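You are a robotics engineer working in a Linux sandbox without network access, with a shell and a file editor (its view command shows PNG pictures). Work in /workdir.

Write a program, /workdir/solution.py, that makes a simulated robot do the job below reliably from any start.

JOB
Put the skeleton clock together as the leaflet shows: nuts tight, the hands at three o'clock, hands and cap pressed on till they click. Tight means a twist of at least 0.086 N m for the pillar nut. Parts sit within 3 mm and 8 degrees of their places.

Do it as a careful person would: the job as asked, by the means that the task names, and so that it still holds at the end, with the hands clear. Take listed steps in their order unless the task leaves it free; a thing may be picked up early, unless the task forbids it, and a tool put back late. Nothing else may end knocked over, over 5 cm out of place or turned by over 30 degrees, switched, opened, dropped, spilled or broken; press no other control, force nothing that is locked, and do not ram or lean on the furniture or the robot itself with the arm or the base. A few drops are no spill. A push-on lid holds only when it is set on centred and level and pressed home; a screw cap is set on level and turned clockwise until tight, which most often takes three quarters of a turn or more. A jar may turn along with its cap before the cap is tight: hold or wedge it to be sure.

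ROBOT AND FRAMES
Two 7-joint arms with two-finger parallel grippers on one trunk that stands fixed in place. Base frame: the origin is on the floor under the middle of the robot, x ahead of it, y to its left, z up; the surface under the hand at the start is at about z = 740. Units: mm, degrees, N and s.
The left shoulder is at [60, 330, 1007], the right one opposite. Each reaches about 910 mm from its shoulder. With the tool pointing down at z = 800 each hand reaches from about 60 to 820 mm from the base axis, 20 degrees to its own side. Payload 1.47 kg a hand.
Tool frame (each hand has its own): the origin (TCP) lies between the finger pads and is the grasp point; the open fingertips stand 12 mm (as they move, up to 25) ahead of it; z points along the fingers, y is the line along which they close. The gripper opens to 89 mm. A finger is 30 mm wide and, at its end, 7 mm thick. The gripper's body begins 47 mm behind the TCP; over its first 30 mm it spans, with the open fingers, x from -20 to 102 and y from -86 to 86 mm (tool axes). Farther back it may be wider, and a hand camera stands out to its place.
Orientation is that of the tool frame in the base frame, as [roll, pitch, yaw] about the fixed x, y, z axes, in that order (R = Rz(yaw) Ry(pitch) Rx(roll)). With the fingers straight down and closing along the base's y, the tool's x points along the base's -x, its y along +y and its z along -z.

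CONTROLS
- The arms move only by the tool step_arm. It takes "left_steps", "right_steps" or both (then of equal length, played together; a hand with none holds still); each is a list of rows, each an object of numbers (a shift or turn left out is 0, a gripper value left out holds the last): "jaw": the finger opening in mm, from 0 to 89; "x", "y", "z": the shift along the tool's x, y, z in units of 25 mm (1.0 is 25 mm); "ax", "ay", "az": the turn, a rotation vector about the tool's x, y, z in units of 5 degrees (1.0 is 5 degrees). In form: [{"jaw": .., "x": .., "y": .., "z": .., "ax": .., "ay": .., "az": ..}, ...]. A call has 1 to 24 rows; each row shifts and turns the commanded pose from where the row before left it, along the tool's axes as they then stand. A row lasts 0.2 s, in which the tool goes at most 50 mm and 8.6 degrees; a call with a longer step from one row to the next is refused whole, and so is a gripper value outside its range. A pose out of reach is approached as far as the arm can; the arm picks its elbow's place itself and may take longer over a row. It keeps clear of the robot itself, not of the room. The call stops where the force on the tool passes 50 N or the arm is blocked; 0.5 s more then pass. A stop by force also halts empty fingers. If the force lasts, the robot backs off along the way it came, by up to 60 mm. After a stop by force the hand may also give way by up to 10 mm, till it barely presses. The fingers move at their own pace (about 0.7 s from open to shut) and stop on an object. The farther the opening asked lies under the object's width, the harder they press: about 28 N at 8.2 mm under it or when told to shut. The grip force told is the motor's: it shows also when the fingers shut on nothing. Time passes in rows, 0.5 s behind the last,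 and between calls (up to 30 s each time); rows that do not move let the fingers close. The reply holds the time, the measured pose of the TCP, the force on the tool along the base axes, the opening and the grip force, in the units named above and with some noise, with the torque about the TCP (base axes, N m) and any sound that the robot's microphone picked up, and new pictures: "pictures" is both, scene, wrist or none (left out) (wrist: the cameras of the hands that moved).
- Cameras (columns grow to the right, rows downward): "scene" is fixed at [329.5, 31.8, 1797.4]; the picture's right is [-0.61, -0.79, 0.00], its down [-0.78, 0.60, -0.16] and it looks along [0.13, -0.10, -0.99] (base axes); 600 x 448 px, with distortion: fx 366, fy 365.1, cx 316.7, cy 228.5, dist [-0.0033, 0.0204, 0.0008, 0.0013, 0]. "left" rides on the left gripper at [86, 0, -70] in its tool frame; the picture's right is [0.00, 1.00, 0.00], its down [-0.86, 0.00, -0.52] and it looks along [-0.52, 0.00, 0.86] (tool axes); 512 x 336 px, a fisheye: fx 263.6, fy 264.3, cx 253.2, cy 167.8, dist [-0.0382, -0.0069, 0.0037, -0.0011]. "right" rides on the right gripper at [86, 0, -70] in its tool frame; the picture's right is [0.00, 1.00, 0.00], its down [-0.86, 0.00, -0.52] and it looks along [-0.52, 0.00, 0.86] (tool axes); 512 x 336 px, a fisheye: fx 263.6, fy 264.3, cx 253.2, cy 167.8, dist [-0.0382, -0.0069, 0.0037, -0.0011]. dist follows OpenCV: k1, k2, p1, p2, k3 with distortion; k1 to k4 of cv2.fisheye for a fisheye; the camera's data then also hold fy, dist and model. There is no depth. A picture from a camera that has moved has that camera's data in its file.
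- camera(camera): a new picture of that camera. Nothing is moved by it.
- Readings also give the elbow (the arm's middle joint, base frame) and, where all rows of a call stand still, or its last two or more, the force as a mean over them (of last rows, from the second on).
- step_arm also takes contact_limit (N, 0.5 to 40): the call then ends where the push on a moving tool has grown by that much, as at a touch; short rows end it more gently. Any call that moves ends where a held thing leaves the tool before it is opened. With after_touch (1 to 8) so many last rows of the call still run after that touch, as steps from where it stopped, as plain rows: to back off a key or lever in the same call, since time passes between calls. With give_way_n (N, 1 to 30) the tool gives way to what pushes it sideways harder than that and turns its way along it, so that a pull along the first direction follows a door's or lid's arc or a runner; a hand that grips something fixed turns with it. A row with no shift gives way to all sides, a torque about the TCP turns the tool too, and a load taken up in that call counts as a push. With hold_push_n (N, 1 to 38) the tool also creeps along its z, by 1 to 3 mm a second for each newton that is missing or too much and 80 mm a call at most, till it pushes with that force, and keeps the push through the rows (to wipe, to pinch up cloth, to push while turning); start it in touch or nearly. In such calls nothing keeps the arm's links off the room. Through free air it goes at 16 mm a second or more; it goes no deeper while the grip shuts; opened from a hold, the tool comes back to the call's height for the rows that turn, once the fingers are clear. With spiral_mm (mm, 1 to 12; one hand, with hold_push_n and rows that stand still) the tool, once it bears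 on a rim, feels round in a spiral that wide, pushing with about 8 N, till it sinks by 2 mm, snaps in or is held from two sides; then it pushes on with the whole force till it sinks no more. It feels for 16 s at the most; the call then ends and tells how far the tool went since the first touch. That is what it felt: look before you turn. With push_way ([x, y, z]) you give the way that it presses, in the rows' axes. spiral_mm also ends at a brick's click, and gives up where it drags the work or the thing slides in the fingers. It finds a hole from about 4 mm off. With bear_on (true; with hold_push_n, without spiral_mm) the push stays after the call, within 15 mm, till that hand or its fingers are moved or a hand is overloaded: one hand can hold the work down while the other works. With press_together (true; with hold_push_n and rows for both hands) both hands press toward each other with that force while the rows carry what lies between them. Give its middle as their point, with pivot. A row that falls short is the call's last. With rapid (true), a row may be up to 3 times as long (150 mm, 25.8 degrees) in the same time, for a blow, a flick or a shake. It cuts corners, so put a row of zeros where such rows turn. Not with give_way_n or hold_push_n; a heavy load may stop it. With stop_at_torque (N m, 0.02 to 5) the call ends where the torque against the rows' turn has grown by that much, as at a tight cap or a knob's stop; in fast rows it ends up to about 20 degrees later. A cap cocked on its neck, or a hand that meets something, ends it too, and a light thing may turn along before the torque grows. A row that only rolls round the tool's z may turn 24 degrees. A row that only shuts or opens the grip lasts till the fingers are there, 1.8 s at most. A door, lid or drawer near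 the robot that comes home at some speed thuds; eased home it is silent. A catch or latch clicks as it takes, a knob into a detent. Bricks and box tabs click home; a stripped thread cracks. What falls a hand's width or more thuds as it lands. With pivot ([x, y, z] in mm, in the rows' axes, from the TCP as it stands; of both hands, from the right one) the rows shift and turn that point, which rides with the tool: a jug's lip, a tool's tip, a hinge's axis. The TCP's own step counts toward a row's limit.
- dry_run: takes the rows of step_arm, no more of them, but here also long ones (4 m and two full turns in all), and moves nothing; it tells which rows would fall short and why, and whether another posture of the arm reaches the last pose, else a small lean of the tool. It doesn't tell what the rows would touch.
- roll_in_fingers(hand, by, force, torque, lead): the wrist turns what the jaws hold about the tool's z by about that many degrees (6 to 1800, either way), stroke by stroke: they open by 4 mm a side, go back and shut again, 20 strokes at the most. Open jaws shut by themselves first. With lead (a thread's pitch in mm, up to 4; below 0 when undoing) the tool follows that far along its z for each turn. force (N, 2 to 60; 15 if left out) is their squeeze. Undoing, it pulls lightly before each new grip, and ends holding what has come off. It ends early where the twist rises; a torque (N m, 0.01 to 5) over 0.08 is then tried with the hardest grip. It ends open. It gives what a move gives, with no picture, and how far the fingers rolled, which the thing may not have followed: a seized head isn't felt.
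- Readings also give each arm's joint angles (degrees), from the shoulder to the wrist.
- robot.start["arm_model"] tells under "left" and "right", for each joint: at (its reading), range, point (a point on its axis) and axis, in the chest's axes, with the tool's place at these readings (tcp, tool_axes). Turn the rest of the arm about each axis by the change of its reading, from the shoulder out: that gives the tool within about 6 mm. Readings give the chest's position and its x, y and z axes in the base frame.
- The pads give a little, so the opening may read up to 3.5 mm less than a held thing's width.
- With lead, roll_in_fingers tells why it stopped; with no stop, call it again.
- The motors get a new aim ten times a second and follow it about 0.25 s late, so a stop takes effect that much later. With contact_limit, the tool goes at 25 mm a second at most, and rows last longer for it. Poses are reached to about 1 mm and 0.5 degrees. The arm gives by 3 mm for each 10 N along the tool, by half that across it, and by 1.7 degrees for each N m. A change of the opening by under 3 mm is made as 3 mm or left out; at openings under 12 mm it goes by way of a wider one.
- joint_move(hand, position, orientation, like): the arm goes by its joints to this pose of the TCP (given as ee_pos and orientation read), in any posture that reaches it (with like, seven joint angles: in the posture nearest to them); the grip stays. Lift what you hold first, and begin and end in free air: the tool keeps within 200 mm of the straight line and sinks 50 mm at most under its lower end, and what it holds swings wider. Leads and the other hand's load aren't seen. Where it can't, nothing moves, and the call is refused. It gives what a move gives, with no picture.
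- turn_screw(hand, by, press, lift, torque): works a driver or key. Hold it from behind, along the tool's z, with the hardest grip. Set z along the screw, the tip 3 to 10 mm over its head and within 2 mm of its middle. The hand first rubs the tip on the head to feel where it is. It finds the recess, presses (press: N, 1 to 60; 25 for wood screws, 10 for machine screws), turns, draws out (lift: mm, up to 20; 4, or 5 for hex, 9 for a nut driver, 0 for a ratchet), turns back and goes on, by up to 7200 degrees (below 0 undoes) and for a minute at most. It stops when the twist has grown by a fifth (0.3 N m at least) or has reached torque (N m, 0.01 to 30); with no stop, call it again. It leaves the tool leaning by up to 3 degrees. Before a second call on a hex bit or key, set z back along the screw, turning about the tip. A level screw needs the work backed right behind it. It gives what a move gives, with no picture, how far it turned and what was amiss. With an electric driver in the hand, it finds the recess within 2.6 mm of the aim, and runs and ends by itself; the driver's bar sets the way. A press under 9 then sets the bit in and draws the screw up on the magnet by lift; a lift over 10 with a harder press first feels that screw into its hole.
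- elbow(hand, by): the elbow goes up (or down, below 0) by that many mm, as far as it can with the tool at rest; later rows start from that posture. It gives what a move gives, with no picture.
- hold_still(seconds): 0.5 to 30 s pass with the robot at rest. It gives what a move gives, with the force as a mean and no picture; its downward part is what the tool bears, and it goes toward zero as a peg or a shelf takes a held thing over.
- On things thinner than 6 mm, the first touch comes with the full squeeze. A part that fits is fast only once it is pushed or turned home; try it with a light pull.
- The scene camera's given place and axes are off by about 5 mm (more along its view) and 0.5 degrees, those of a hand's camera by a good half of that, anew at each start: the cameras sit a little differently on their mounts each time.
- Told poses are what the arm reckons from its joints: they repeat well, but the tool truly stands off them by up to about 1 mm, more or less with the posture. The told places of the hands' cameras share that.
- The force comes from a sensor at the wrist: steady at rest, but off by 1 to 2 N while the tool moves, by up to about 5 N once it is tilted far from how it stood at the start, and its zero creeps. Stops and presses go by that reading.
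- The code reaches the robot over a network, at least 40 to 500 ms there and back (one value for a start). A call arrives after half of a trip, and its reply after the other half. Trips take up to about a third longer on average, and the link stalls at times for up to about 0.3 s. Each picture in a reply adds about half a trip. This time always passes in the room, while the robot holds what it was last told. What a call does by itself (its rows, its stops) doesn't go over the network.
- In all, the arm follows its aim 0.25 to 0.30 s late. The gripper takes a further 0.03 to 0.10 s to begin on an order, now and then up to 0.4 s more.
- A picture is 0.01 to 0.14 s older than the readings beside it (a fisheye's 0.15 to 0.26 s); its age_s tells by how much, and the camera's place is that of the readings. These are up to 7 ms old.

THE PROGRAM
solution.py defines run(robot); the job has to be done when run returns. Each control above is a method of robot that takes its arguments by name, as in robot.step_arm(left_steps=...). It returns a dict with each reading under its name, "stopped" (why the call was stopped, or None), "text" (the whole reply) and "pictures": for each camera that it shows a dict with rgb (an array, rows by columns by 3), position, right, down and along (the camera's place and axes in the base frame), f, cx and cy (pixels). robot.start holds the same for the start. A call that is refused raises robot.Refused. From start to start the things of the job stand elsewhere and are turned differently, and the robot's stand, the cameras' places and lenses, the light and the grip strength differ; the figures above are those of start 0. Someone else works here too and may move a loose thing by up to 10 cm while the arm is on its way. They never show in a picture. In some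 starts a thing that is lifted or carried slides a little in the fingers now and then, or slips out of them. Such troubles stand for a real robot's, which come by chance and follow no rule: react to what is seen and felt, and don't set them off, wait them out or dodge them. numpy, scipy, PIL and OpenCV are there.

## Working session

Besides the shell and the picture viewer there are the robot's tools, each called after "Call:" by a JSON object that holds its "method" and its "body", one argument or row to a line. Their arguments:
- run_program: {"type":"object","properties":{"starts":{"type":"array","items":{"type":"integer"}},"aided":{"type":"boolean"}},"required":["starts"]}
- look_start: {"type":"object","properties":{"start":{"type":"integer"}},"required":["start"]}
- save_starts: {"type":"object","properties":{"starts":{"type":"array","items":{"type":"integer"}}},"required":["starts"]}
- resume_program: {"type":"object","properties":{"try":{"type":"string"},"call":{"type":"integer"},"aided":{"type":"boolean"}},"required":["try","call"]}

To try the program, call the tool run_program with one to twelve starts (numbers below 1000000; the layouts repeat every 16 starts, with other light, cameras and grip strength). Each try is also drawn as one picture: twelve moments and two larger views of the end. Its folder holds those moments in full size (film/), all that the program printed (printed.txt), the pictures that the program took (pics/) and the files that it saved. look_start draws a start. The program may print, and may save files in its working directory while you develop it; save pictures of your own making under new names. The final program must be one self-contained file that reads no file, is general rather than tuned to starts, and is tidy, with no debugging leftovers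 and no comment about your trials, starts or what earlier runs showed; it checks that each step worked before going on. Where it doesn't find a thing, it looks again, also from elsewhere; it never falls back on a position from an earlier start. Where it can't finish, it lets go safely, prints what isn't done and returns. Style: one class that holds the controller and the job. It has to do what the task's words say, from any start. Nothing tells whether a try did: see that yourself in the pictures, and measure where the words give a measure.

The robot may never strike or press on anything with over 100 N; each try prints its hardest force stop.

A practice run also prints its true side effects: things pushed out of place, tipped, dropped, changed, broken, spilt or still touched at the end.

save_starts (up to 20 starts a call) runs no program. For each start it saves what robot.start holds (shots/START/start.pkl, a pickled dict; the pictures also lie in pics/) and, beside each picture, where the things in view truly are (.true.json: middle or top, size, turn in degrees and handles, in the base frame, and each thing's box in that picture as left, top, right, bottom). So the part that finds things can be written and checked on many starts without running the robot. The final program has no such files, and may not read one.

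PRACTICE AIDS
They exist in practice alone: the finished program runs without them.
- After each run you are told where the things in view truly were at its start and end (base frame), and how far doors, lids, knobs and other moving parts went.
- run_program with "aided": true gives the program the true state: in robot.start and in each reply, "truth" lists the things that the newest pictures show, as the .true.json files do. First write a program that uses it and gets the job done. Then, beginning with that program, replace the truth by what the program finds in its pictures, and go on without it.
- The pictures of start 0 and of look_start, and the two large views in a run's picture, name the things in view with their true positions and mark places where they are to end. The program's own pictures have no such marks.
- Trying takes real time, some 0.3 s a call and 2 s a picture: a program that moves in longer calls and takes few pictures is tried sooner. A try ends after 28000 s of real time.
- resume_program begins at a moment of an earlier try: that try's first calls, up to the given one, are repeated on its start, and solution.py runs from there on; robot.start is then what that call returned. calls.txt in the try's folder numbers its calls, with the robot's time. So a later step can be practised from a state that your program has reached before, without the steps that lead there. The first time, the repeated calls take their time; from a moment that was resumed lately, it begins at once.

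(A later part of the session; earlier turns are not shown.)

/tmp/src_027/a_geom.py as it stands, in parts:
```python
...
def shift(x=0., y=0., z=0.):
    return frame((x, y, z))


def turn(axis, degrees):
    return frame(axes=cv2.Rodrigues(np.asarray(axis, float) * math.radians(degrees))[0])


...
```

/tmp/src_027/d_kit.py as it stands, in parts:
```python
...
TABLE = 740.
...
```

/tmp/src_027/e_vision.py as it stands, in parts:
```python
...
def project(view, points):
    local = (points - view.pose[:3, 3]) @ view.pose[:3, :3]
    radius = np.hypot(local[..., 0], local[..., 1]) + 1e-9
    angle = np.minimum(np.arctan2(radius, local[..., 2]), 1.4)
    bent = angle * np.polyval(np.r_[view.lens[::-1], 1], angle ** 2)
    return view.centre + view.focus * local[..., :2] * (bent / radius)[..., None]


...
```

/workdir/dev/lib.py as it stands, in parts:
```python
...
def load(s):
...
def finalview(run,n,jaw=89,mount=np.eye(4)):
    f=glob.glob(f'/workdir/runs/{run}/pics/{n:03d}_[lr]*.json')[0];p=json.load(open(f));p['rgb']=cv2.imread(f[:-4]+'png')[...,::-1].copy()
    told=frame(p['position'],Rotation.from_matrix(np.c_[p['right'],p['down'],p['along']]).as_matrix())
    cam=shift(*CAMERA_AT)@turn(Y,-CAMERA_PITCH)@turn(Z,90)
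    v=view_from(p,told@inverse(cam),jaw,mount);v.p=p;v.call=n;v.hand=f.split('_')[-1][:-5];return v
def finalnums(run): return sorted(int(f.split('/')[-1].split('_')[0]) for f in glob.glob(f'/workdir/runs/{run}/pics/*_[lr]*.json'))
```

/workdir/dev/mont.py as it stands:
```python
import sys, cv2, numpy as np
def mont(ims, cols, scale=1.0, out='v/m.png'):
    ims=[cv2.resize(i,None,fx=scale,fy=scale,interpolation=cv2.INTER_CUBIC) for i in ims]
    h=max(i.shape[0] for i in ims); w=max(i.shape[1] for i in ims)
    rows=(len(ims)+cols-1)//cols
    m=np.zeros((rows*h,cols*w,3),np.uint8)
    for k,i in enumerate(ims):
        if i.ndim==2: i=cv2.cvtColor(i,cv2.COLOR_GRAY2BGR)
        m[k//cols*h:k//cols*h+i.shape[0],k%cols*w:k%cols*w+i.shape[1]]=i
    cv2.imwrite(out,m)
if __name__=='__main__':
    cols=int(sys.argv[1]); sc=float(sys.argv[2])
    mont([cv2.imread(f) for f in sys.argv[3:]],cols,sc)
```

Call:
{"method": "run_program", "body": {
  "starts": [136,137,138,139,140,141,142,143,144,145,146,147]
}}

```text
start 136: the program ran to its end; ended at 1702 s after 702 calls; force stops 0; side effects: none; picture: runs/028_start136/film.png
truly, at the start (base frame, mm): clock back middle [564.0, -51.0, 797.0], turned -91.0 degrees; spring barrel middle [661.0, -391.0, 760.0], turned 70.0 degrees; great wheel middle [418.0, -133.0, 759.0], turned -131.0 degrees; copper wheel middle [689.0, -72.0, 756.0], turned 137.0 degrees; escape wheel middle [699.0, 67.0, 759.0], turned 125.0 degrees; blued anchor middle [408.0, -229.0, 759.0], turned 114.0 degrees; front plate middle [694.0, 181.0, 760.0], turned -89.0 degrees; small wheel middle [347.0, -182.0, 747.0], turned 36.0 degrees; hour wheel middle [816.0, -351.0, 752.0], turned 120.0 degrees; enamel dial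 middle [532.0, 179.0, 756.0], turned -89.0 degrees; pillar nut middle [626.0, -195.0, 753.0], turned 40.0 degrees; pillar nut middle [551.0, -238.0, 753.0], turned 5.0 degrees; pillar nut middle [589.0, -365.0, 746.0], turned -156.0 degrees; hour hand middle [503.0, -221.0, 752.0], turned -90.0 degrees; minute hand middle [715.0, -89.0, 744.0], turned 6.0 degrees; centre cap middle [423.0, -278.0, 747.0], turned 38.0 degrees
truly, at the end (base frame, mm): clock back middle [564.0, -52.0, 797.0], turned -91.0 degrees; spring barrel middle [529.0, -51.0, 779.0], turned 99.0 degrees; great wheel middle [564.0, -52.0, 778.0], turned -117.0 degrees; copper wheel middle [576.0, -83.0, 778.0], turned 85.0 degrees; escape wheel middle [601.0, -69.0, 778.0], turned 160.0 degrees; blued anchor middle [603.0, -44.0, 778.0], turned -92.0 degrees; front plate middle [582.0, -52.0, 808.0], turned -91.0 degrees; small wheel middle [553.0, -28.0, 811.0], turned 112.0 degrees; hour wheel middle [565.0, -52.0, 816.0], turned 156.0 degrees; enamel dial middle [564.0, -52.0, 824.0], turned -92.0 degrees; pillar nut middle [538.0, 5.0, 809.0], turned 113.0 degrees; pillar nut middle [630.0, -53.0, 809.0], turned -18.0 degrees; pillar nut middle [535.0, -107.0, 809.0], turned -108.0 degrees; hour hand middle [564.0, -72.0, 834.0], turned -92.0 degrees; minute hand middle [598.0, -53.0, 843.0], turned -92.0 degrees; centre cap middle [564.0, -52.0, 854.0], turned 66.0 degrees
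The clock is put together.

start 137: the program ran to its end; ended at 1895 s after 789 calls; force stops 0; side effects: none; picture: runs/028_start137/film.png
truly, at the start (base frame, mm): clock back middle [541.0, -50.0, 797.0], turned 88.0 degrees; spring barrel middle [717.0, -69.0, 760.0], turned -14.0 degrees; great wheel middle [797.0, -193.0, 767.0], turned 75.0 degrees; copper wheel middle [779.0, -395.0, 759.0], turned 74.0 degrees; escape wheel middle [475.0, -322.0, 759.0], turned 179.0 degrees; blued anchor middle [799.0, -138.0, 748.0], turned 1.0 degrees; front plate middle [700.0, 193.0, 760.0], turned -94.0 degrees; small wheel middle [682.0, 66.0, 747.0], turned -33.0 degrees; hour wheel middle [706.0, -368.0, 752.0], turned -98.0 degrees; enamel dial middle [539.0, 204.0, 756.0], turned -94.0 degrees; pillar nut middle [622.0, -177.0, 753.0], turned 140.0 degrees; pillar nut middle [610.0, -228.0, 753.0], turned -126.0 degrees; pillar nut middle [593.0, -325.0, 753.0], turned -29.0 degrees; hour hand middle [454.0, -225.0, 744.0], turned -109.0 degrees; minute hand middle [798.0, -72.0, 744.0], turned -12.0 degrees; centre cap middle [526.0, -377.0, 747.0], turned -28.0 degrees
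truly, at the end (base frame, mm): clock back middle [540.0, -50.0, 797.0], turned 87.0 degrees; spring barrel middle [576.0, -52.0, 779.0], turned -29.0 degrees; great wheel middle [540.0, -50.0, 778.0], turned 96.0 degrees; copper wheel middle [530.0, -19.0, 778.0], turned -167.0 degrees; escape wheel middle [504.0, -32.0, 778.0], turned -174.0 degrees; blued anchor middle [501.0, -57.0, 778.0], turned 89.0 degrees; front plate middle [523.0, -50.0, 808.0], turned 87.0 degrees; small wheel middle [552.0, -76.0, 811.0], turned -69.0 degrees; hour wheel middle [541.0, -51.0, 816.0], turned -68.0 degrees; enamel dial middle [541.0, -50.0, 824.0], turned 87.0 degrees; pillar nut middle [565.0, -108.0, 809.0], turned -150.0 degrees; pillar nut middle [571.0, 4.0, 809.0], turned -84.0 degrees; pillar nut middle [474.0, -47.0, 809.0], turned -39.0 degrees; hour hand middle [541.0, -30.0, 834.0], turned 87.0 degrees; minute hand middle [507.0, -49.0, 843.0], turned 87.0 degrees; centre cap middle [540.0, -50.0, 854.0], turned -1.0 degrees
The clock is put together.

start 138: the program ran to its end; ended at 2400 s after 889 calls; force stops 0; side effects: none; picture: runs/028_start138/film.png
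truly, at the start (base frame, mm): clock back middle [622.0, 158.0, 797.0], turned -87.0 degrees; spring barrel middle [712.0, -225.0, 760.0], turned 87.0 degrees; great wheel middle [767.0, 156.0, 759.0], turned 80.0 degrees; copper wheel middle [543.0, -29.0, 767.0], turned -106.0 degrees; escape wheel middle [750.0, -159.0, 759.0], turned 95.0 degrees; blued anchor middle [812.0, -197.0, 759.0], turned -78.0 degrees; front plate middle [720.0, 418.0, 760.0], turned -80.0 degrees; small wheel middle [539.0, -89.0, 755.0], turned -63.0 degrees; hour wheel middle [693.0, -64.0, 760.0], turned 97.0 degrees; enamel dial middle [561.0, 391.0, 756.0], turned -80.0 degrees; pillar nut middle [610.0, 37.0, 750.0], turned 1.0 degrees; pillar nut middle [606.0, -25.0, 753.0], turned -7.0 degrees; pillar nut middle [490.0, -116.0, 746.0], turned 168.0 degrees; hour hand middle [471.0, 43.0, 744.0], turned -15.0 degrees; minute hand middle [787.0, 133.0, 744.0], turned -3.0 degrees; centre cap middle [565.0, -151.0, 747.0], turned -5.0 degrees
truly, at the end (base frame, mm): clock back middle [622.0, 158.0, 797.0], turned -86.0 degrees; spring barrel middle [586.0, 156.0, 779.0], turned 143.0 degrees; great wheel middle [622.0, 158.0, 778.0], turned 99.0 degrees; copper wheel middle [636.0, 128.0, 778.0], turned -132.0 degrees; escape wheel middle [660.0, 143.0, 778.0], turned -179.0 degrees; blued anchor middle [660.0, 169.0, 778.0], turned -86.0 degrees; front plate middle [640.0, 159.0, 808.0], turned -86.0 degrees; small wheel middle [609.0, 181.0, 811.0], turned -81.0 degrees; hour wheel middle [622.0, 158.0, 816.0], turned 62.0 degrees; enamel dial middle [622.0, 158.0, 824.0], turned -86.0 degrees; pillar nut middle [590.0, 212.0, 809.0], turned -55.0 degrees; pillar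 nut middle [597.0, 100.0, 809.0], turned -89.0 degrees; hour hand middle [623.0, 137.0, 834.0], turned -87.0 degrees; minute hand middle [655.0, 161.0, 843.0], turned -85.0 degrees; centre cap middle [622.0, 158.0, 854.0], turned -15.0 degrees; dial rest middle [628.0, 403.0, 746.0], turned -80.0 degrees
Setback: the nut is upside down
The clock is put together.

start 139: the program ran to its end; ended at 1748 s after 763 calls; force stops 0; side effects: none; picture: runs/028_start139/film.png
truly, at the start (base frame, mm): clock back middle [590.0, 100.0, 797.0], turned -90.0 degrees; spring barrel middle [660.0, -253.0, 760.0], turned 11.0 degrees; great wheel middle [397.0, -26.0, 759.0], turned 138.0 degrees; copper wheel middle [716.0, -75.0, 767.0], turned 164.0 degrees; escape wheel middle [788.0, -150.0, 759.0], turned 1.0 degrees; blued anchor middle [752.0, 7.0, 759.0], turned 139.0 degrees; front plate middle [727.0, 307.0, 760.0], turned -91.0 degrees; small wheel middle [814.0, -215.0, 747.0], turned 47.0 degrees; hour wheel middle [649.0, -109.0, 760.0], turned -22.0 degrees; enamel dial middle [565.0, 311.0, 756.0], turned -91.0 degrees; pillar nut middle [548.0, -50.0, 753.0], turned 90.0 degrees; pillar nut middle [548.0, -105.0, 753.0], turned 90.0 degrees; pillar nut middle [460.0, -219.0, 746.0], turned -61.0 degrees; hour hand middle [495.0, -46.0, 752.0], turned -56.0 degrees; minute hand middle [742.0, 86.0, 744.0], turned 50.0 degrees; centre cap middle [388.0, -110.0, 747.0], turned 146.0 degrees
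truly, at the end (base frame, mm): clock back middle [590.0, 100.0, 797.0], turned -90.0 degrees; spring barrel middle [555.0, 100.0, 779.0], turned 44.0 degrees; great wheel middle [590.0, 100.0, 778.0], turned 143.0 degrees; copper wheel middle [602.0, 69.0, 778.0], turned -106.0 degrees; escape wheel middle [627.0, 83.0, 778.0], turned 2.0 degrees; blued anchor middle [629.0, 108.0, 778.0], turned -92.0 degrees; front plate middle [608.0, 100.0, 808.0], turned -90.0 degrees; small wheel middle [578.0, 124.0, 811.0], turned 145.0 degrees; hour wheel middle [590.0, 100.0, 816.0], turned -6.0 degrees; enamel dial middle [591.0, 100.0, 824.0], turned -90.0 degrees; pillar nut middle [562.0, 155.0, 809.0], turned 51.0 degrees; pillar nut middle [562.0, 43.0, 809.0], turned 7.0 degrees; hour hand middle [590.0, 79.0, 834.0], turned -91.0 degrees; minute hand middle [624.0, 100.0, 843.0], turned -90.0 degrees; centre cap middle [590.0, 100.0, 854.0], turned 177.0 degrees; dial rest middle [633.0, 309.0, 746.0], turned -91.0 degrees
Setback: the fingers did not get hold of the spring barrel
The clock is put together.

start 140: the program ran to its end; ended at 1868 s after 722 calls; force stops 0; side effects: none; picture: runs/028_start140/film.png
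truly, at the start (base frame, mm): clock back middle [585.0, 39.0, 797.0], turned -90.0 degrees; spring barrel middle [529.0, -206.0, 767.0], turned 14.0 degrees; great wheel middle [866.0, -209.0, 759.0], turned -34.0 degrees; copper wheel middle [716.0, -263.0, 756.0], turned -178.0 degrees; escape wheel middle [548.0, -328.0, 759.0], turned 102.0 degrees; blued anchor middle [629.0, -364.0, 759.0], turned -92.0 degrees; front plate middle [632.0, 307.0, 760.0], turned -88.0 degrees; small wheel middle [393.0, -145.0, 747.0], turned -147.0 degrees; hour wheel middle [690.0, -314.0, 752.0], turned 161.0 degrees; enamel dial middle [471.0, 302.0, 756.0], turned -88.0 degrees; pillar nut middle [632.0, -102.0, 753.0], turned 106.0 degrees; pillar nut middle [582.0, -124.0, 753.0], turned -12.0 degrees; pillar nut middle [598.0, -225.0, 753.0], turned -41.0 degrees; hour hand middle [476.0, -94.0, 752.0], turned 140.0 degrees; minute hand middle [741.0, 6.0, 744.0], turned 149.0 degrees; centre cap middle [406.0, -202.0, 747.0], turned -178.0 degrees
truly, at the end (base frame, mm): clock back middle [585.0, 39.0, 797.0], turned -89.0 degrees; spring barrel middle [549.0, 38.0, 779.0], turned 31.0 degrees; great wheel middle [585.0, 39.0, 778.0], turned 8.0 degrees; copper wheel middle [597.0, 9.0, 778.0], turned 15.0 degrees; escape wheel middle [622.0, 23.0, 778.0], turned 119.0 degrees; blued anchor middle [624.0, 49.0, 778.0], turned -92.0 degrees; front plate middle [603.0, 39.0, 808.0], turned -89.0 degrees; small wheel middle [573.0, 63.0, 811.0], turned -71.0 degrees; hour wheel middle [585.0, 39.0, 816.0], turned -167.0 degrees; enamel dial middle [585.0, 39.0, 824.0], turned -89.0 degrees; pillar nut middle [558.0, -17.0, 809.0], turned 4.0 degrees; hour hand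 middle [585.0, 18.0, 834.0], turned -90.0 degrees; minute hand middle [619.0, 39.0, 843.0], turned -90.0 degrees; centre cap middle [585.0, 39.0, 854.0], turned -161.0 degrees; dial rest middle [539.0, 304.0, 746.0], turned -88.0 degrees; peg block middle [615.0, -159.0, 750.0], turned -89.0 degrees
The clock is put together.

start 141: the program ran to its end; ended at 1715 s after 713 calls; force stops 0; side effects: none; picture: runs/028_start141/film.png
truly, at the start (base frame, mm): clock back middle [596.0, 10.0, 797.0], turned -87.0 degrees; spring barrel middle [309.0, -222.0, 760.0], turned 9.0 degrees; great wheel middle [785.0, -260.0, 759.0], turned 104.0 degrees; copper wheel middle [783.0, -338.0, 759.0], turned -58.0 degrees; escape wheel middle [730.0, -117.0, 759.0], turned -100.0 degrees; blued anchor middle [342.0, -112.0, 759.0], turned 85.0 degrees; front plate middle [680.0, 259.0, 760.0], turned -78.0 degrees; small wheel middle [418.0, -230.0, 747.0], turned -177.0 degrees; hour wheel middle [373.0, -30.0, 752.0], turned -34.0 degrees; enamel dial middle [522.0, 226.0, 756.0], turned -78.0 degrees; pillar nut middle [589.0, -183.0, 753.0], turned -117.0 degrees; pillar nut middle [548.0, -205.0, 753.0], turned 90.0 degrees; pillar nut middle [599.0, -374.0, 746.0], turned 119.0 degrees; hour hand middle [508.0, -200.0, 752.0], turned -104.0 degrees; minute hand middle [741.0, -42.0, 744.0], turned -3.0 degrees; centre cap middle [634.0, -305.0, 747.0], turned -158.0 degrees
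truly, at the end (base frame, mm): clock back middle [595.0, 9.0, 797.0], turned -86.0 degrees; spring barrel middle [559.0, 7.0, 779.0], turned 15.0 degrees; great wheel middle [596.0, 9.0, 778.0], turned 161.0 degrees; copper wheel middle [609.0, -21.0, 778.0], turned -83.0 degrees; escape wheel middle [633.0, -5.0, 778.0], turned -127.0 degrees; blued anchor middle [634.0, 20.0, 778.0], turned -87.0 degrees; front plate middle [614.0, 10.0, 808.0], turned -86.0 degrees; small wheel middle [582.0, 33.0, 811.0], turned -89.0 degrees; hour wheel middle [595.0, 9.0, 816.0], turned -45.0 degrees; enamel dial middle [596.0, 9.0, 824.0], turned -87.0 degrees; pillar nut middle [571.0, -49.0, 809.0], turned -69.0 degrees; pillar nut middle [661.0, 13.0, 809.0], turned 67.0 degrees; pillar nut middle [564.0, 63.0, 809.0], turned -136.0 degrees; hour hand middle [596.0, -12.0, 834.0], turned -87.0 degrees; minute hand middle [629.0, 12.0, 843.0], turned -86.0 degrees; centre cap middle [595.0, 9.0, 854.0], turned 146.0 degrees
Setback: the fingers did not get hold of the centre cap
The clock is put together.

start 142: the program ran to its end; ended at 1882 s after 732 calls; force stops 0; side effects: none; picture: runs/028_start142/film.png
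truly, at the start (base frame, mm): clock back middle [598.0, 58.0, 797.0], turned -93.0 degrees; spring barrel middle [636.0, -319.0, 760.0], turned -82.0 degrees; great wheel middle [815.0, -210.0, 759.0], turned -30.0 degrees; copper wheel middle [753.0, -35.0, 759.0], turned 73.0 degrees; escape wheel middle [392.0, 73.0, 759.0], turned 90.0 degrees; blued anchor middle [566.0, -310.0, 759.0], turned -81.0 degrees; front plate middle [709.0, 274.0, 760.0], turned -89.0 degrees; small wheel middle [606.0, -167.0, 755.0], turned 71.0 degrees; hour wheel middle [695.0, -200.0, 760.0], turned 77.0 degrees; enamel dial middle [547.0, 273.0, 756.0], turned -89.0 degrees; pillar nut middle [548.0, -100.0, 753.0], turned 90.0 degrees; pillar nut middle [548.0, -155.0, 753.0], turned 90.0 degrees; pillar nut middle [436.0, -296.0, 746.0], turned -41.0 degrees; hour hand middle [423.0, -84.0, 744.0], turned 148.0 degrees; minute hand middle [757.0, 92.0, 744.0], turned -15.0 degrees; centre cap middle [348.0, -93.0, 747.0], turned -163.0 degrees
truly, at the end (base frame, mm): clock back middle [598.0, 58.0, 797.0], turned -93.0 degrees; spring barrel middle [562.0, 61.0, 779.0], turned -53.0 degrees; great wheel middle [598.0, 59.0, 778.0], turned 11.0 degrees; copper wheel middle [608.0, 27.0, 778.0], turned 159.0 degrees; escape wheel middle [634.0, 40.0, 778.0], turned 55.0 degrees; blued anchor middle [637.0, 65.0, 778.0], turned -97.0 degrees; front plate middle [616.0, 58.0, 808.0], turned -93.0 degrees; small wheel middle [587.0, 84.0, 811.0], turned 130.0 degrees; hour wheel middle [598.0, 58.0, 816.0], turned 89.0 degrees; enamel dial middle [598.0, 59.0, 824.0], turned -94.0 degrees; pillar nut middle [567.0, 4.0, 809.0], turned 16.0 degrees; pillar nut middle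 [573.0, 116.0, 809.0], turned 66.0 degrees; hour hand middle [596.0, 38.0, 834.0], turned -94.0 degrees; minute hand middle [632.0, 57.0, 843.0], turned -92.0 degrees; centre cap middle [598.0, 58.0, 854.0], turned -143.0 degrees; dial rest middle [615.0, 273.0, 746.0], turned -89.0 degrees
The clock is put together.

start 143: the program ran to its end; ended at 1738 s after 742 calls; force stops 0; side effects: none; picture: runs/028_start143/film.png
truly, at the start (base frame, mm): clock back middle [602.0, 103.0, 797.0], turned -90.0 degrees; spring barrel middle [617.0, -44.0, 767.0], turned -91.0 degrees; great wheel middle [720.0, -262.0, 759.0], turned 124.0 degrees; copper wheel middle [327.0, 6.0, 759.0], turned -162.0 degrees; escape wheel middle [763.0, -115.0, 755.0], turned -71.0 degrees; blued anchor middle [749.0, 68.0, 759.0], turned -47.0 degrees; front plate middle [771.0, 424.0, 753.0], turned -92.0 degrees; small wheel middle [447.0, 200.0, 747.0], turned 130.0 degrees; hour wheel middle [408.0, 125.0, 752.0], turned -170.0 degrees; enamel dial middle [558.0, 376.0, 756.0], turned -102.0 degrees; pillar nut middle [548.0, -50.0, 753.0], turned 90.0 degrees; pillar nut middle [610.0, -118.0, 753.0], turned -45.0 degrees; pillar nut middle [531.0, -222.0, 746.0], turned -67.0 degrees; hour hand middle [530.0, -99.0, 752.0], turned -87.0 degrees; minute hand middle [777.0, -44.0, 744.0], turned 171.0 degrees; centre cap middle [415.0, -117.0, 747.0], turned -67.0 degrees
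truly, at the end (base frame, mm): clock back middle [602.0, 103.0, 797.0], turned -91.0 degrees; spring barrel middle [566.0, 104.0, 779.0], turned -83.0 degrees; great wheel middle [602.0, 104.0, 778.0], turned 168.0 degrees; copper wheel middle [613.0, 73.0, 778.0], turned -113.0 degrees; escape wheel middle [639.0, 86.0, 778.0], turned -9.0 degrees; blued anchor middle [641.0, 112.0, 778.0], turned -91.0 degrees; front plate middle [620.0, 103.0, 808.0], turned -90.0 degrees; small wheel middle [590.0, 127.0, 811.0], turned 87.0 degrees; hour wheel middle [602.0, 104.0, 816.0], turned 160.0 degrees; enamel dial middle [602.0, 103.0, 824.0], turned -91.0 degrees; pillar nut middle [573.0, 48.0, 809.0], turned 55.0 degrees; pillar nut middle [574.0, 160.0, 809.0], turned -39.0 degrees; hour hand middle [601.0, 83.0, 834.0], turned -91.0 degrees; minute hand middle [635.0, 102.0, 843.0], turned -92.0 degrees; centre cap middle [602.0, 103.0, 854.0], turned -38.0 degrees; dial rest middle [624.0, 361.0, 746.0], turned -102.0 degrees
The clock is put together.

start 144: the program ran to its end; ended at 1742 s after 712 calls; force stops 0; side effects: none; picture: runs/028_start144/film.png
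truly, at the start (base frame, mm): clock back middle [582.0, 1.0, 797.0], turned -89.0 degrees; spring barrel middle [504.0, -353.0, 760.0], turned 40.0 degrees; great wheel middle [731.0, 69.0, 759.0], turned -179.0 degrees; copper wheel middle [704.0, -343.0, 759.0], turned 164.0 degrees; escape wheel middle [366.0, -130.0, 759.0], turned 153.0 degrees; blued anchor middle [850.0, -263.0, 759.0], turned -68.0 degrees; front plate middle [595.0, 206.0, 760.0], turned -104.0 degrees; small wheel middle [385.0, 11.0, 747.0], turned -152.0 degrees; hour wheel middle [720.0, -55.0, 756.0], turned -81.0 degrees; enamel dial middle [438.0, 245.0, 756.0], turned -104.0 degrees; pillar nut middle [613.0, -166.0, 753.0], turned -169.0 degrees; pillar nut middle [647.0, -207.0, 753.0], turned -146.0 degrees; pillar nut middle [575.0, -328.0, 746.0], turned -90.0 degrees; hour hand middle [514.0, -172.0, 752.0], turned -90.0 degrees; minute hand middle [704.0, -14.0, 744.0], turned -3.0 degrees; centre cap middle [522.0, -240.0, 755.0], turned 174.0 degrees
truly, at the end (base frame, mm): clock back middle [582.0, 1.0, 797.0], turned -89.0 degrees; spring barrel middle [546.0, 0.0, 779.0], turned 71.0 degrees; great wheel middle [582.0, 1.0, 778.0], turned 168.0 degrees; copper wheel middle [594.0, -29.0, 778.0], turned 119.0 degrees; escape wheel middle [619.0, -15.0, 778.0], turned 134.0 degrees; front plate middle [600.0, 2.0, 808.0], turned -89.0 degrees; small wheel middle [570.0, 25.0, 811.0], turned -93.0 degrees; hour wheel middle [582.0, 2.0, 816.0], turned -36.0 degrees; enamel dial middle [582.0, 2.0, 824.0], turned -89.0 degrees; pillar nut middle [555.0, -55.0, 809.0], turned -139.0 degrees; pillar nut middle [552.0, 57.0, 809.0], turned -60.0 degrees; hour hand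 middle [582.0, -19.0, 834.0], turned -89.0 degrees; minute hand middle [615.0, 3.0, 843.0], turned -88.0 degrees; centre cap middle [582.0, 1.0, 854.0], turned -170.0 degrees; dial rest middle [504.0, 228.0, 746.0], turned -104.0 degrees; peg block middle [618.0, -205.0, 750.0], turned -90.0 degrees
The clock is put together.

start 145: the program ran to its end; ended at 1934 s after 815 calls; force stops 0; side effects: none; picture: runs/028_start145/film.png
truly, at the start (base frame, mm): clock back middle [590.0, 50.0, 797.0], turned -90.0 degrees; spring barrel middle [557.0, -333.0, 760.0], turned -16.0 degrees; great wheel middle [671.0, -301.0, 759.0], turned 73.0 degrees; copper wheel middle [868.0, -262.0, 759.0], turned 135.0 degrees; escape wheel middle [615.0, -180.0, 767.0], turned -113.0 degrees; blued anchor middle [751.0, -55.0, 759.0], turned 112.0 degrees; front plate middle [655.0, 304.0, 760.0], turned -83.0 degrees; small wheel middle [361.0, 67.0, 747.0], turned -90.0 degrees; hour wheel middle [417.0, -194.0, 752.0], turned -152.0 degrees; enamel dial middle [495.0, 284.0, 756.0], turned -83.0 degrees; pillar nut middle [603.0, -65.0, 749.0], turned 86.0 degrees; pillar nut middle [550.0, -126.0, 753.0], turned 157.0 degrees; pillar nut middle [566.0, -182.0, 753.0], turned 103.0 degrees; hour hand middle [433.0, 1.0, 744.0], turned -87.0 degrees; minute hand middle [742.0, -13.0, 744.0], turned 92.0 degrees; centre cap middle [520.0, -190.0, 754.0], turned 155.0 degrees
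truly, at the end (base frame, mm): clock back middle [590.0, 51.0, 797.0], turned -89.0 degrees; spring barrel middle [554.0, 50.0, 779.0], turned 17.0 degrees; great wheel middle [590.0, 50.0, 778.0], turned 116.0 degrees; copper wheel middle [603.0, 20.0, 778.0], turned -120.0 degrees; escape wheel middle [627.0, 35.0, 778.0], turned -111.0 degrees; front plate middle [608.0, 52.0, 808.0], turned -89.0 degrees; small wheel middle [577.0, 75.0, 811.0], turned -37.0 degrees; hour wheel middle [590.0, 51.0, 816.0], turned -137.0 degrees; enamel dial middle [590.0, 51.0, 824.0], turned -88.0 degrees; pillar nut middle [561.0, 106.0, 809.0], turned -97.0 degrees; pillar nut middle [563.0, -6.0, 809.0], turned 149.0 degrees; hour hand middle [591.0, 30.0, 834.0], turned -88.0 degrees; minute hand middle [624.0, 51.0, 843.0], turned -90.0 degrees; centre cap middle [590.0, 51.0, 854.0], turned -173.0 degrees; dial rest middle [562.0, 293.0, 746.0], turned -83.0 degrees; peg block middle [618.0, -155.0, 750.0], turned -90.0 degrees
The clock is put together.

start 146: the program ran to its end; ended at 1801 s after 778 calls; force stops 0; side effects: none; picture: runs/028_start146/film.png
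truly, at the start (base frame, mm): clock back middle [595.0, 101.0, 797.0], turned -92.0 degrees; spring barrel middle [871.0, -196.0, 760.0], turned -75.0 degrees; great wheel middle [588.0, -294.0, 759.0], turned 141.0 degrees; copper wheel middle [672.0, -225.0, 759.0], turned -174.0 degrees; escape wheel middle [411.0, 91.0, 759.0], turned -1.0 degrees; blued anchor middle [365.0, -93.0, 759.0], turned -105.0 degrees; front plate middle [662.0, 306.0, 760.0], turned -89.0 degrees; small wheel middle [592.0, -30.0, 755.0], turned 84.0 degrees; hour wheel middle [353.0, 1.0, 752.0], turned -121.0 degrees; enamel dial middle [501.0, 303.0, 756.0], turned -89.0 degrees; pillar nut middle [560.0, -114.0, 753.0], turned -169.0 degrees; pillar nut middle [599.0, -128.0, 753.0], turned -97.0 degrees; pillar nut middle [469.0, -254.0, 746.0], turned -19.0 degrees; hour hand middle [499.0, -35.0, 752.0], turned -131.0 degrees; minute hand middle [718.0, 92.0, 744.0], turned -2.0 degrees; centre cap middle [580.0, -226.0, 747.0], turned -47.0 degrees
truly, at the end (base frame, mm): clock back middle [595.0, 101.0, 797.0], turned -91.0 degrees; spring barrel middle [559.0, 102.0, 779.0], turned -18.0 degrees; great wheel middle [594.0, 101.0, 778.0], turned -174.0 degrees; copper wheel middle [606.0, 70.0, 778.0], turned -81.0 degrees; escape wheel middle [631.0, 84.0, 778.0], turned -41.0 degrees; blued anchor middle [634.0, 109.0, 778.0], turned -92.0 degrees; front plate middle [612.0, 101.0, 808.0], turned -91.0 degrees; small wheel middle [583.0, 126.0, 811.0], turned 83.0 degrees; hour wheel middle [595.0, 101.0, 816.0], turned -121.0 degrees; enamel dial middle [595.0, 102.0, 824.0], turned -92.0 degrees; hour hand middle [594.0, 81.0, 834.0], turned -90.0 degrees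; minute hand middle [628.0, 101.0, 843.0], turned -91.0 degrees; centre cap middle [595.0, 101.0, 854.0], turned -17.0 degrees; dial rest middle [568.0, 303.0, 746.0], turned -89.0 degrees
Setback: the hour wheel has shifted in the fingers
The clock is put together.

start 147: the program ran to its end; ended at 1849 s after 806 calls; force stops 0; side effects: none; picture: runs/028_start147/film.png
truly, at the start (base frame, mm): clock back middle [618.0, 48.0, 797.0], turned -92.0 degrees; spring barrel middle [419.0, 19.0, 760.0], turned 114.0 degrees; great wheel middle [412.0, -207.0, 759.0], turned 133.0 degrees; copper wheel middle [800.0, -322.0, 759.0], turned 33.0 degrees; escape wheel middle [661.0, -130.0, 767.0], turned -122.0 degrees; blued anchor middle [642.0, -343.0, 759.0], turned 13.0 degrees; front plate middle [752.0, 281.0, 760.0], turned -91.0 degrees; small wheel middle [591.0, -219.0, 755.0], turned 77.0 degrees; hour wheel middle [770.0, -106.0, 760.0], turned 76.0 degrees; enamel dial middle [590.0, 284.0, 756.0], turned -91.0 degrees; pillar nut middle [713.0, -116.0, 753.0], turned 45.0 degrees; pillar nut middle [588.0, -147.0, 753.0], turned -103.0 degrees; pillar nut middle [678.0, -231.0, 753.0], turned 39.0 degrees; hour hand middle [553.0, -92.0, 752.0], turned -117.0 degrees; minute hand middle [789.0, -5.0, 744.0], turned -110.0 degrees; centre cap middle [493.0, -211.0, 747.0], turned 121.0 degrees
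truly, at the end (base frame, mm): clock back middle [617.0, 48.0, 797.0], turned -92.0 degrees; spring barrel middle [582.0, 49.0, 779.0], turned 101.0 degrees; great wheel middle [617.0, 47.0, 778.0], turned 153.0 degrees; copper wheel middle [628.0, 16.0, 778.0], turned 136.0 degrees; escape wheel middle [654.0, 29.0, 778.0], turned -132.0 degrees; blued anchor middle [656.0, 55.0, 778.0], turned -93.0 degrees; front plate middle [635.0, 47.0, 808.0], turned -92.0 degrees; small wheel middle [606.0, 73.0, 811.0], turned 167.0 degrees; hour wheel middle [617.0, 48.0, 816.0], turned 76.0 degrees; enamel dial middle [617.0, 47.0, 824.0], turned -92.0 degrees; pillar nut middle [591.0, 104.0, 809.0], turned 166.0 degrees; hour hand middle [617.0, 27.0, 834.0], turned -92.0 degrees; minute hand middle [651.0, 46.0, 843.0], turned -93.0 degrees; centre cap middle [617.0, 48.0, 854.0], turned 134.0 degrees; dial rest middle [658.0, 283.0, 746.0], turned -91.0 degrees
The clock is put together.
```

```bash
cd /workdir && cmp solution.py /tmp/final_028.py && echo same; sed -n 80,120p dev/lib.py; ls runs/028_start146 runs/028_start146/film; ls runs/028_start146/pics | tail -5; tail -5 runs/028_start146/calls.txt
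```

```text
same
def finalview(run,n,jaw=89,mount=np.eye(4)):
    f=glob.glob(f'/workdir/runs/{run}/pics/{n:03d}_[lr]*.json')[0];p=json.load(open(f));p['rgb']=cv2.imread(f[:-4]+'png')[...,::-1].copy()
    told=frame(p['position'],Rotation.from_matrix(np.c_[p['right'],p['down'],p['along']]).as_matrix())
    cam=shift(*CAMERA_AT)@turn(Y,-CAMERA_PITCH)@turn(Z,90)
    v=view_from(p,told@inverse(cam),jaw,mount);v.p=p;v.call=n;v.hand=f.split('_')[-1][:-5];return v
def finalnums(run): return sorted(int(f.split('/')[-1].split('_')[0]) for f in glob.glob(f'/workdir/runs/{run}/pics/*_[lr]*.json'))
runs/028_start146:
calls.txt
film
film.png
pics
printed.txt
solution.py

runs/028_start146/film:
00_0s.png
01_36s.png
02_89s.png
03_144s.png
04_233s.png
05_324s.png
06_501s.png
07_780s.png
08_1040s.png
09_1271s.png
10_1566s.png
11_1801s.png
816_right.png
823_right.json
823_right.png
836_right.json
836_right.png
774 1794.5 s step_arm
775 1795.3 s step_arm
776 1796.4 s step_arm
777 1800.0 s step_arm
778 1800.9 s joint_move
```

View /workdir/runs/028_start146/film.png

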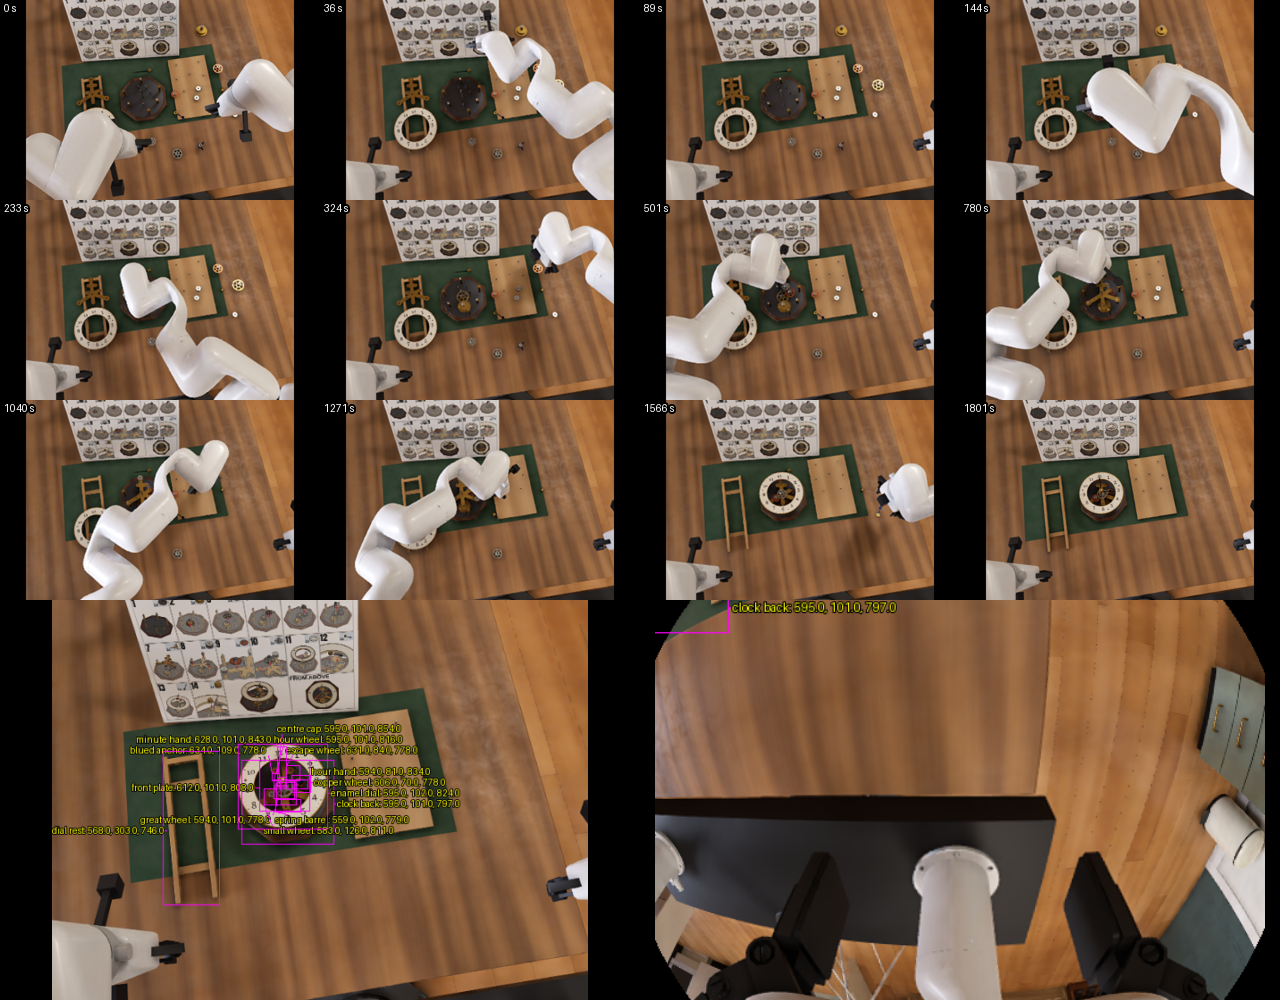

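```bash
cd /workdir && cat runs/028_start146/pics/836_right.json; echo; grep -n roll_in runs/028_start146/calls.txt; for s in $(seq 136 147); do echo $s $(grep -c roll_in runs/028_start$s/calls.txt) $(cat runs/028_start$s/printed.txt | tr '\n' '|'); done; cat dev/mont.py; grep -n "STEPS" -B3 -A22 src/d_kit.py | sed -n 1,60p
```

```text
{"position": [657.7, 161.2, 988.6], "right": [0.6951, -0.7189, -0.0024], "down": [-0.6144, -0.5957, 0.5173], "along": [-0.3734, -0.358, -0.8558], "f": 263.6, "cx": 253.2, "cy": 167.8, "fy": 264.3, "dist": [-0.0382, -0.0069, 0.0037, -0.0011], "model": "fisheye", "age_s": 0.232}
356:356 704.3 s roll_in_fingers
358:358 779.9 s roll_in_fingers
360:360 791.7 s roll_in_fingers
402:402 917.9 s roll_in_fingers
404:404 986.8 s roll_in_fingers
406:406 1009.3 s roll_in_fingers
447:447 1137.2 s roll_in_fingers
449:449 1206.1 s roll_in_fingers
451:451 1226.9 s roll_in_fingers
136 9 The clock is put together.|
137 10 The clock is put together.|
138 11 Setback: the nut is upside down|The clock is put together.|
139 9 Setback: the fingers did not get hold of the spring barrel|The clock is put together.|
140 9 The clock is put together.|
141 9 Setback: the fingers did not get hold of the centre cap|The clock is put together.|
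142 9 The clock is put together.|
143 9 The clock is put together.|
144 9 The clock is put together.|
145 9 The clock is put together.|
146 9 Setback: the hour wheel has shifted in the fingers|The clock is put together.|
147 9 The clock is put together.|
import sys, cv2, numpy as np
def mont(ims, cols, scale=1.0, out='v/m.png'):
    ims=[cv2.resize(i,None,fx=scale,fy=scale,interpolation=cv2.INTER_CUBIC) for i in ims]
    h=max(i.shape[0] for i in ims); w=max(i.shape[1] for i in ims)
    rows=(len(ims)+cols-1)//cols
    m=np.zeros((rows*h,cols*w,3),np.uint8)
    for k,i in enumerate(ims):
        if i.ndim==2: i=cv2.cvtColor(i,cv2.COLOR_GRAY2BGR)
        m[k//cols*h:k//cols*h+i.shape[0],k%cols*w:k%cols*w+i.shape[1]]=i
    cv2.imwrite(out,m)
if __name__=='__main__':
    cols=int(sys.argv[1]); sc=float(sys.argv[2])
    mont([cv2.imread(f) for f in sys.argv[3:]],cols,sc)
99-    return Record(name=name, seat=shift(*at, height), entry=pin_top - height, proud=proud)
100-
101-
102:STEPS = [step_of('spring barrel', PINS['barrel'], FLOOR, PIN_TOP),
103-         step_of('great wheel', (0, 0), FLOOR, CENTRE_TOP),
104-         step_of('copper wheel', PINS['copper'], FLOOR, PIN_TOP),
105-         step_of('escape wheel', PINS['escape'], FLOOR, PIN_TOP),
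106-         step_of('blued anchor', PINS['anchor'], FLOOR, PIN_TOP),
107-         step_of('front plate', (0, 0), 60, CENTRE_TOP),
108-         *(step_of(NUT, at, 64, STUD_TOP, 4.5) for at in PILLARS),
109-         step_of('small wheel', PLATE_PIN, 64, 77),
110-         step_of('hour wheel', (0, 0), 64, CENTRE_TOP),
111-         step_of('enamel dial', (0, 0), 80, POST_TOP),
112-         step_of('hour hand', (0, 0), 89.5, CENTRE_TOP, 1.5),
113-         step_of('minute hand', (0, 0), 99, CENTRE_TOP, 1.5),
114-         step_of('centre cap', (0, 0), 108, CENTRE_TOP, 1.)]
```

```bash
cd /workdir/dev && cat > verify.py <<'E'
# verify.py RUN start:x:y:yaw ... : top views before the dial goes on, and at the end
from lib import *
import json
run=sys.argv[1];A=[];B=[]
for a in sys.argv[2:]:
    s,x,y,yaw=a.split(':');r=f'{run}_start{s}';C=shift(float(x),float(y),TABLE)@turn(Z,float(yaw))
    N=finalnums(r);P={n:json.load(open(glob.glob(f'/workdir/runs/{r}/pics/{n:03d}_[lr]*.json')[0])) for n in N}
    def top(v,z,half,n=320):
        g=np.linspace(-half,half,n);p=C[:3,3]+z*Z+g[None,:,None]*C[:3,0]-g[:,None,None]*C[:3,1]
        return cv2.remap(v.p['rgb'][...,::-1].copy(),project(v,p).astype(np.float32),None,cv2.INTER_CUBIC)
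    near=[n for n in N if np.linalg.norm(np.array(P[n]['position'][:2])-C[:2,3])<110 and P[n]['position'][2]<1030]
    # last view over the clock in which the white dial is absent
    for n in near[::-1]:
        v=finalview(r,n);im=top(v,88,90,120);g=np.hypot(*np.mgrid[-60:60,-60:60])*1.5;ring=im[(g>60)&(g<80)]
        if (ring.min(1)>140).mean()<.12 and abs(np.linalg.norm(np.array(P[n]['position'][:2])-C[:2,3])-86)<6: break
    a=top(v,70,88);cv2.putText(a,f'{s} #{n}',(4,16),0,.55,(0,255,255),1);A.append(a)
    b=top(finalview(r,N[-1]),95,88);cv2.putText(b,f'{s} #{N[-1]}',(4,16),0,.55,(0,255,255),1);B.append(b)
mont(A,4,1,f'/workdir/v/{run}_nuts.png');mont(B,4,1,f'/workdir/v/{run}_end.png')
E
export OMP_NUM_THREADS=1; python verify.py 028 136:564:-52:-91 137:540:-50:87 138:622:158:-86 139:590:100:-90 140:585:39:-89 141:595:9:-86 142:598:58:-93 143:602:103:-91 144:582:1:-89 145:590:51:-89 146:595:101:-91 147:617:48:-92
```

```text
(no output)
```

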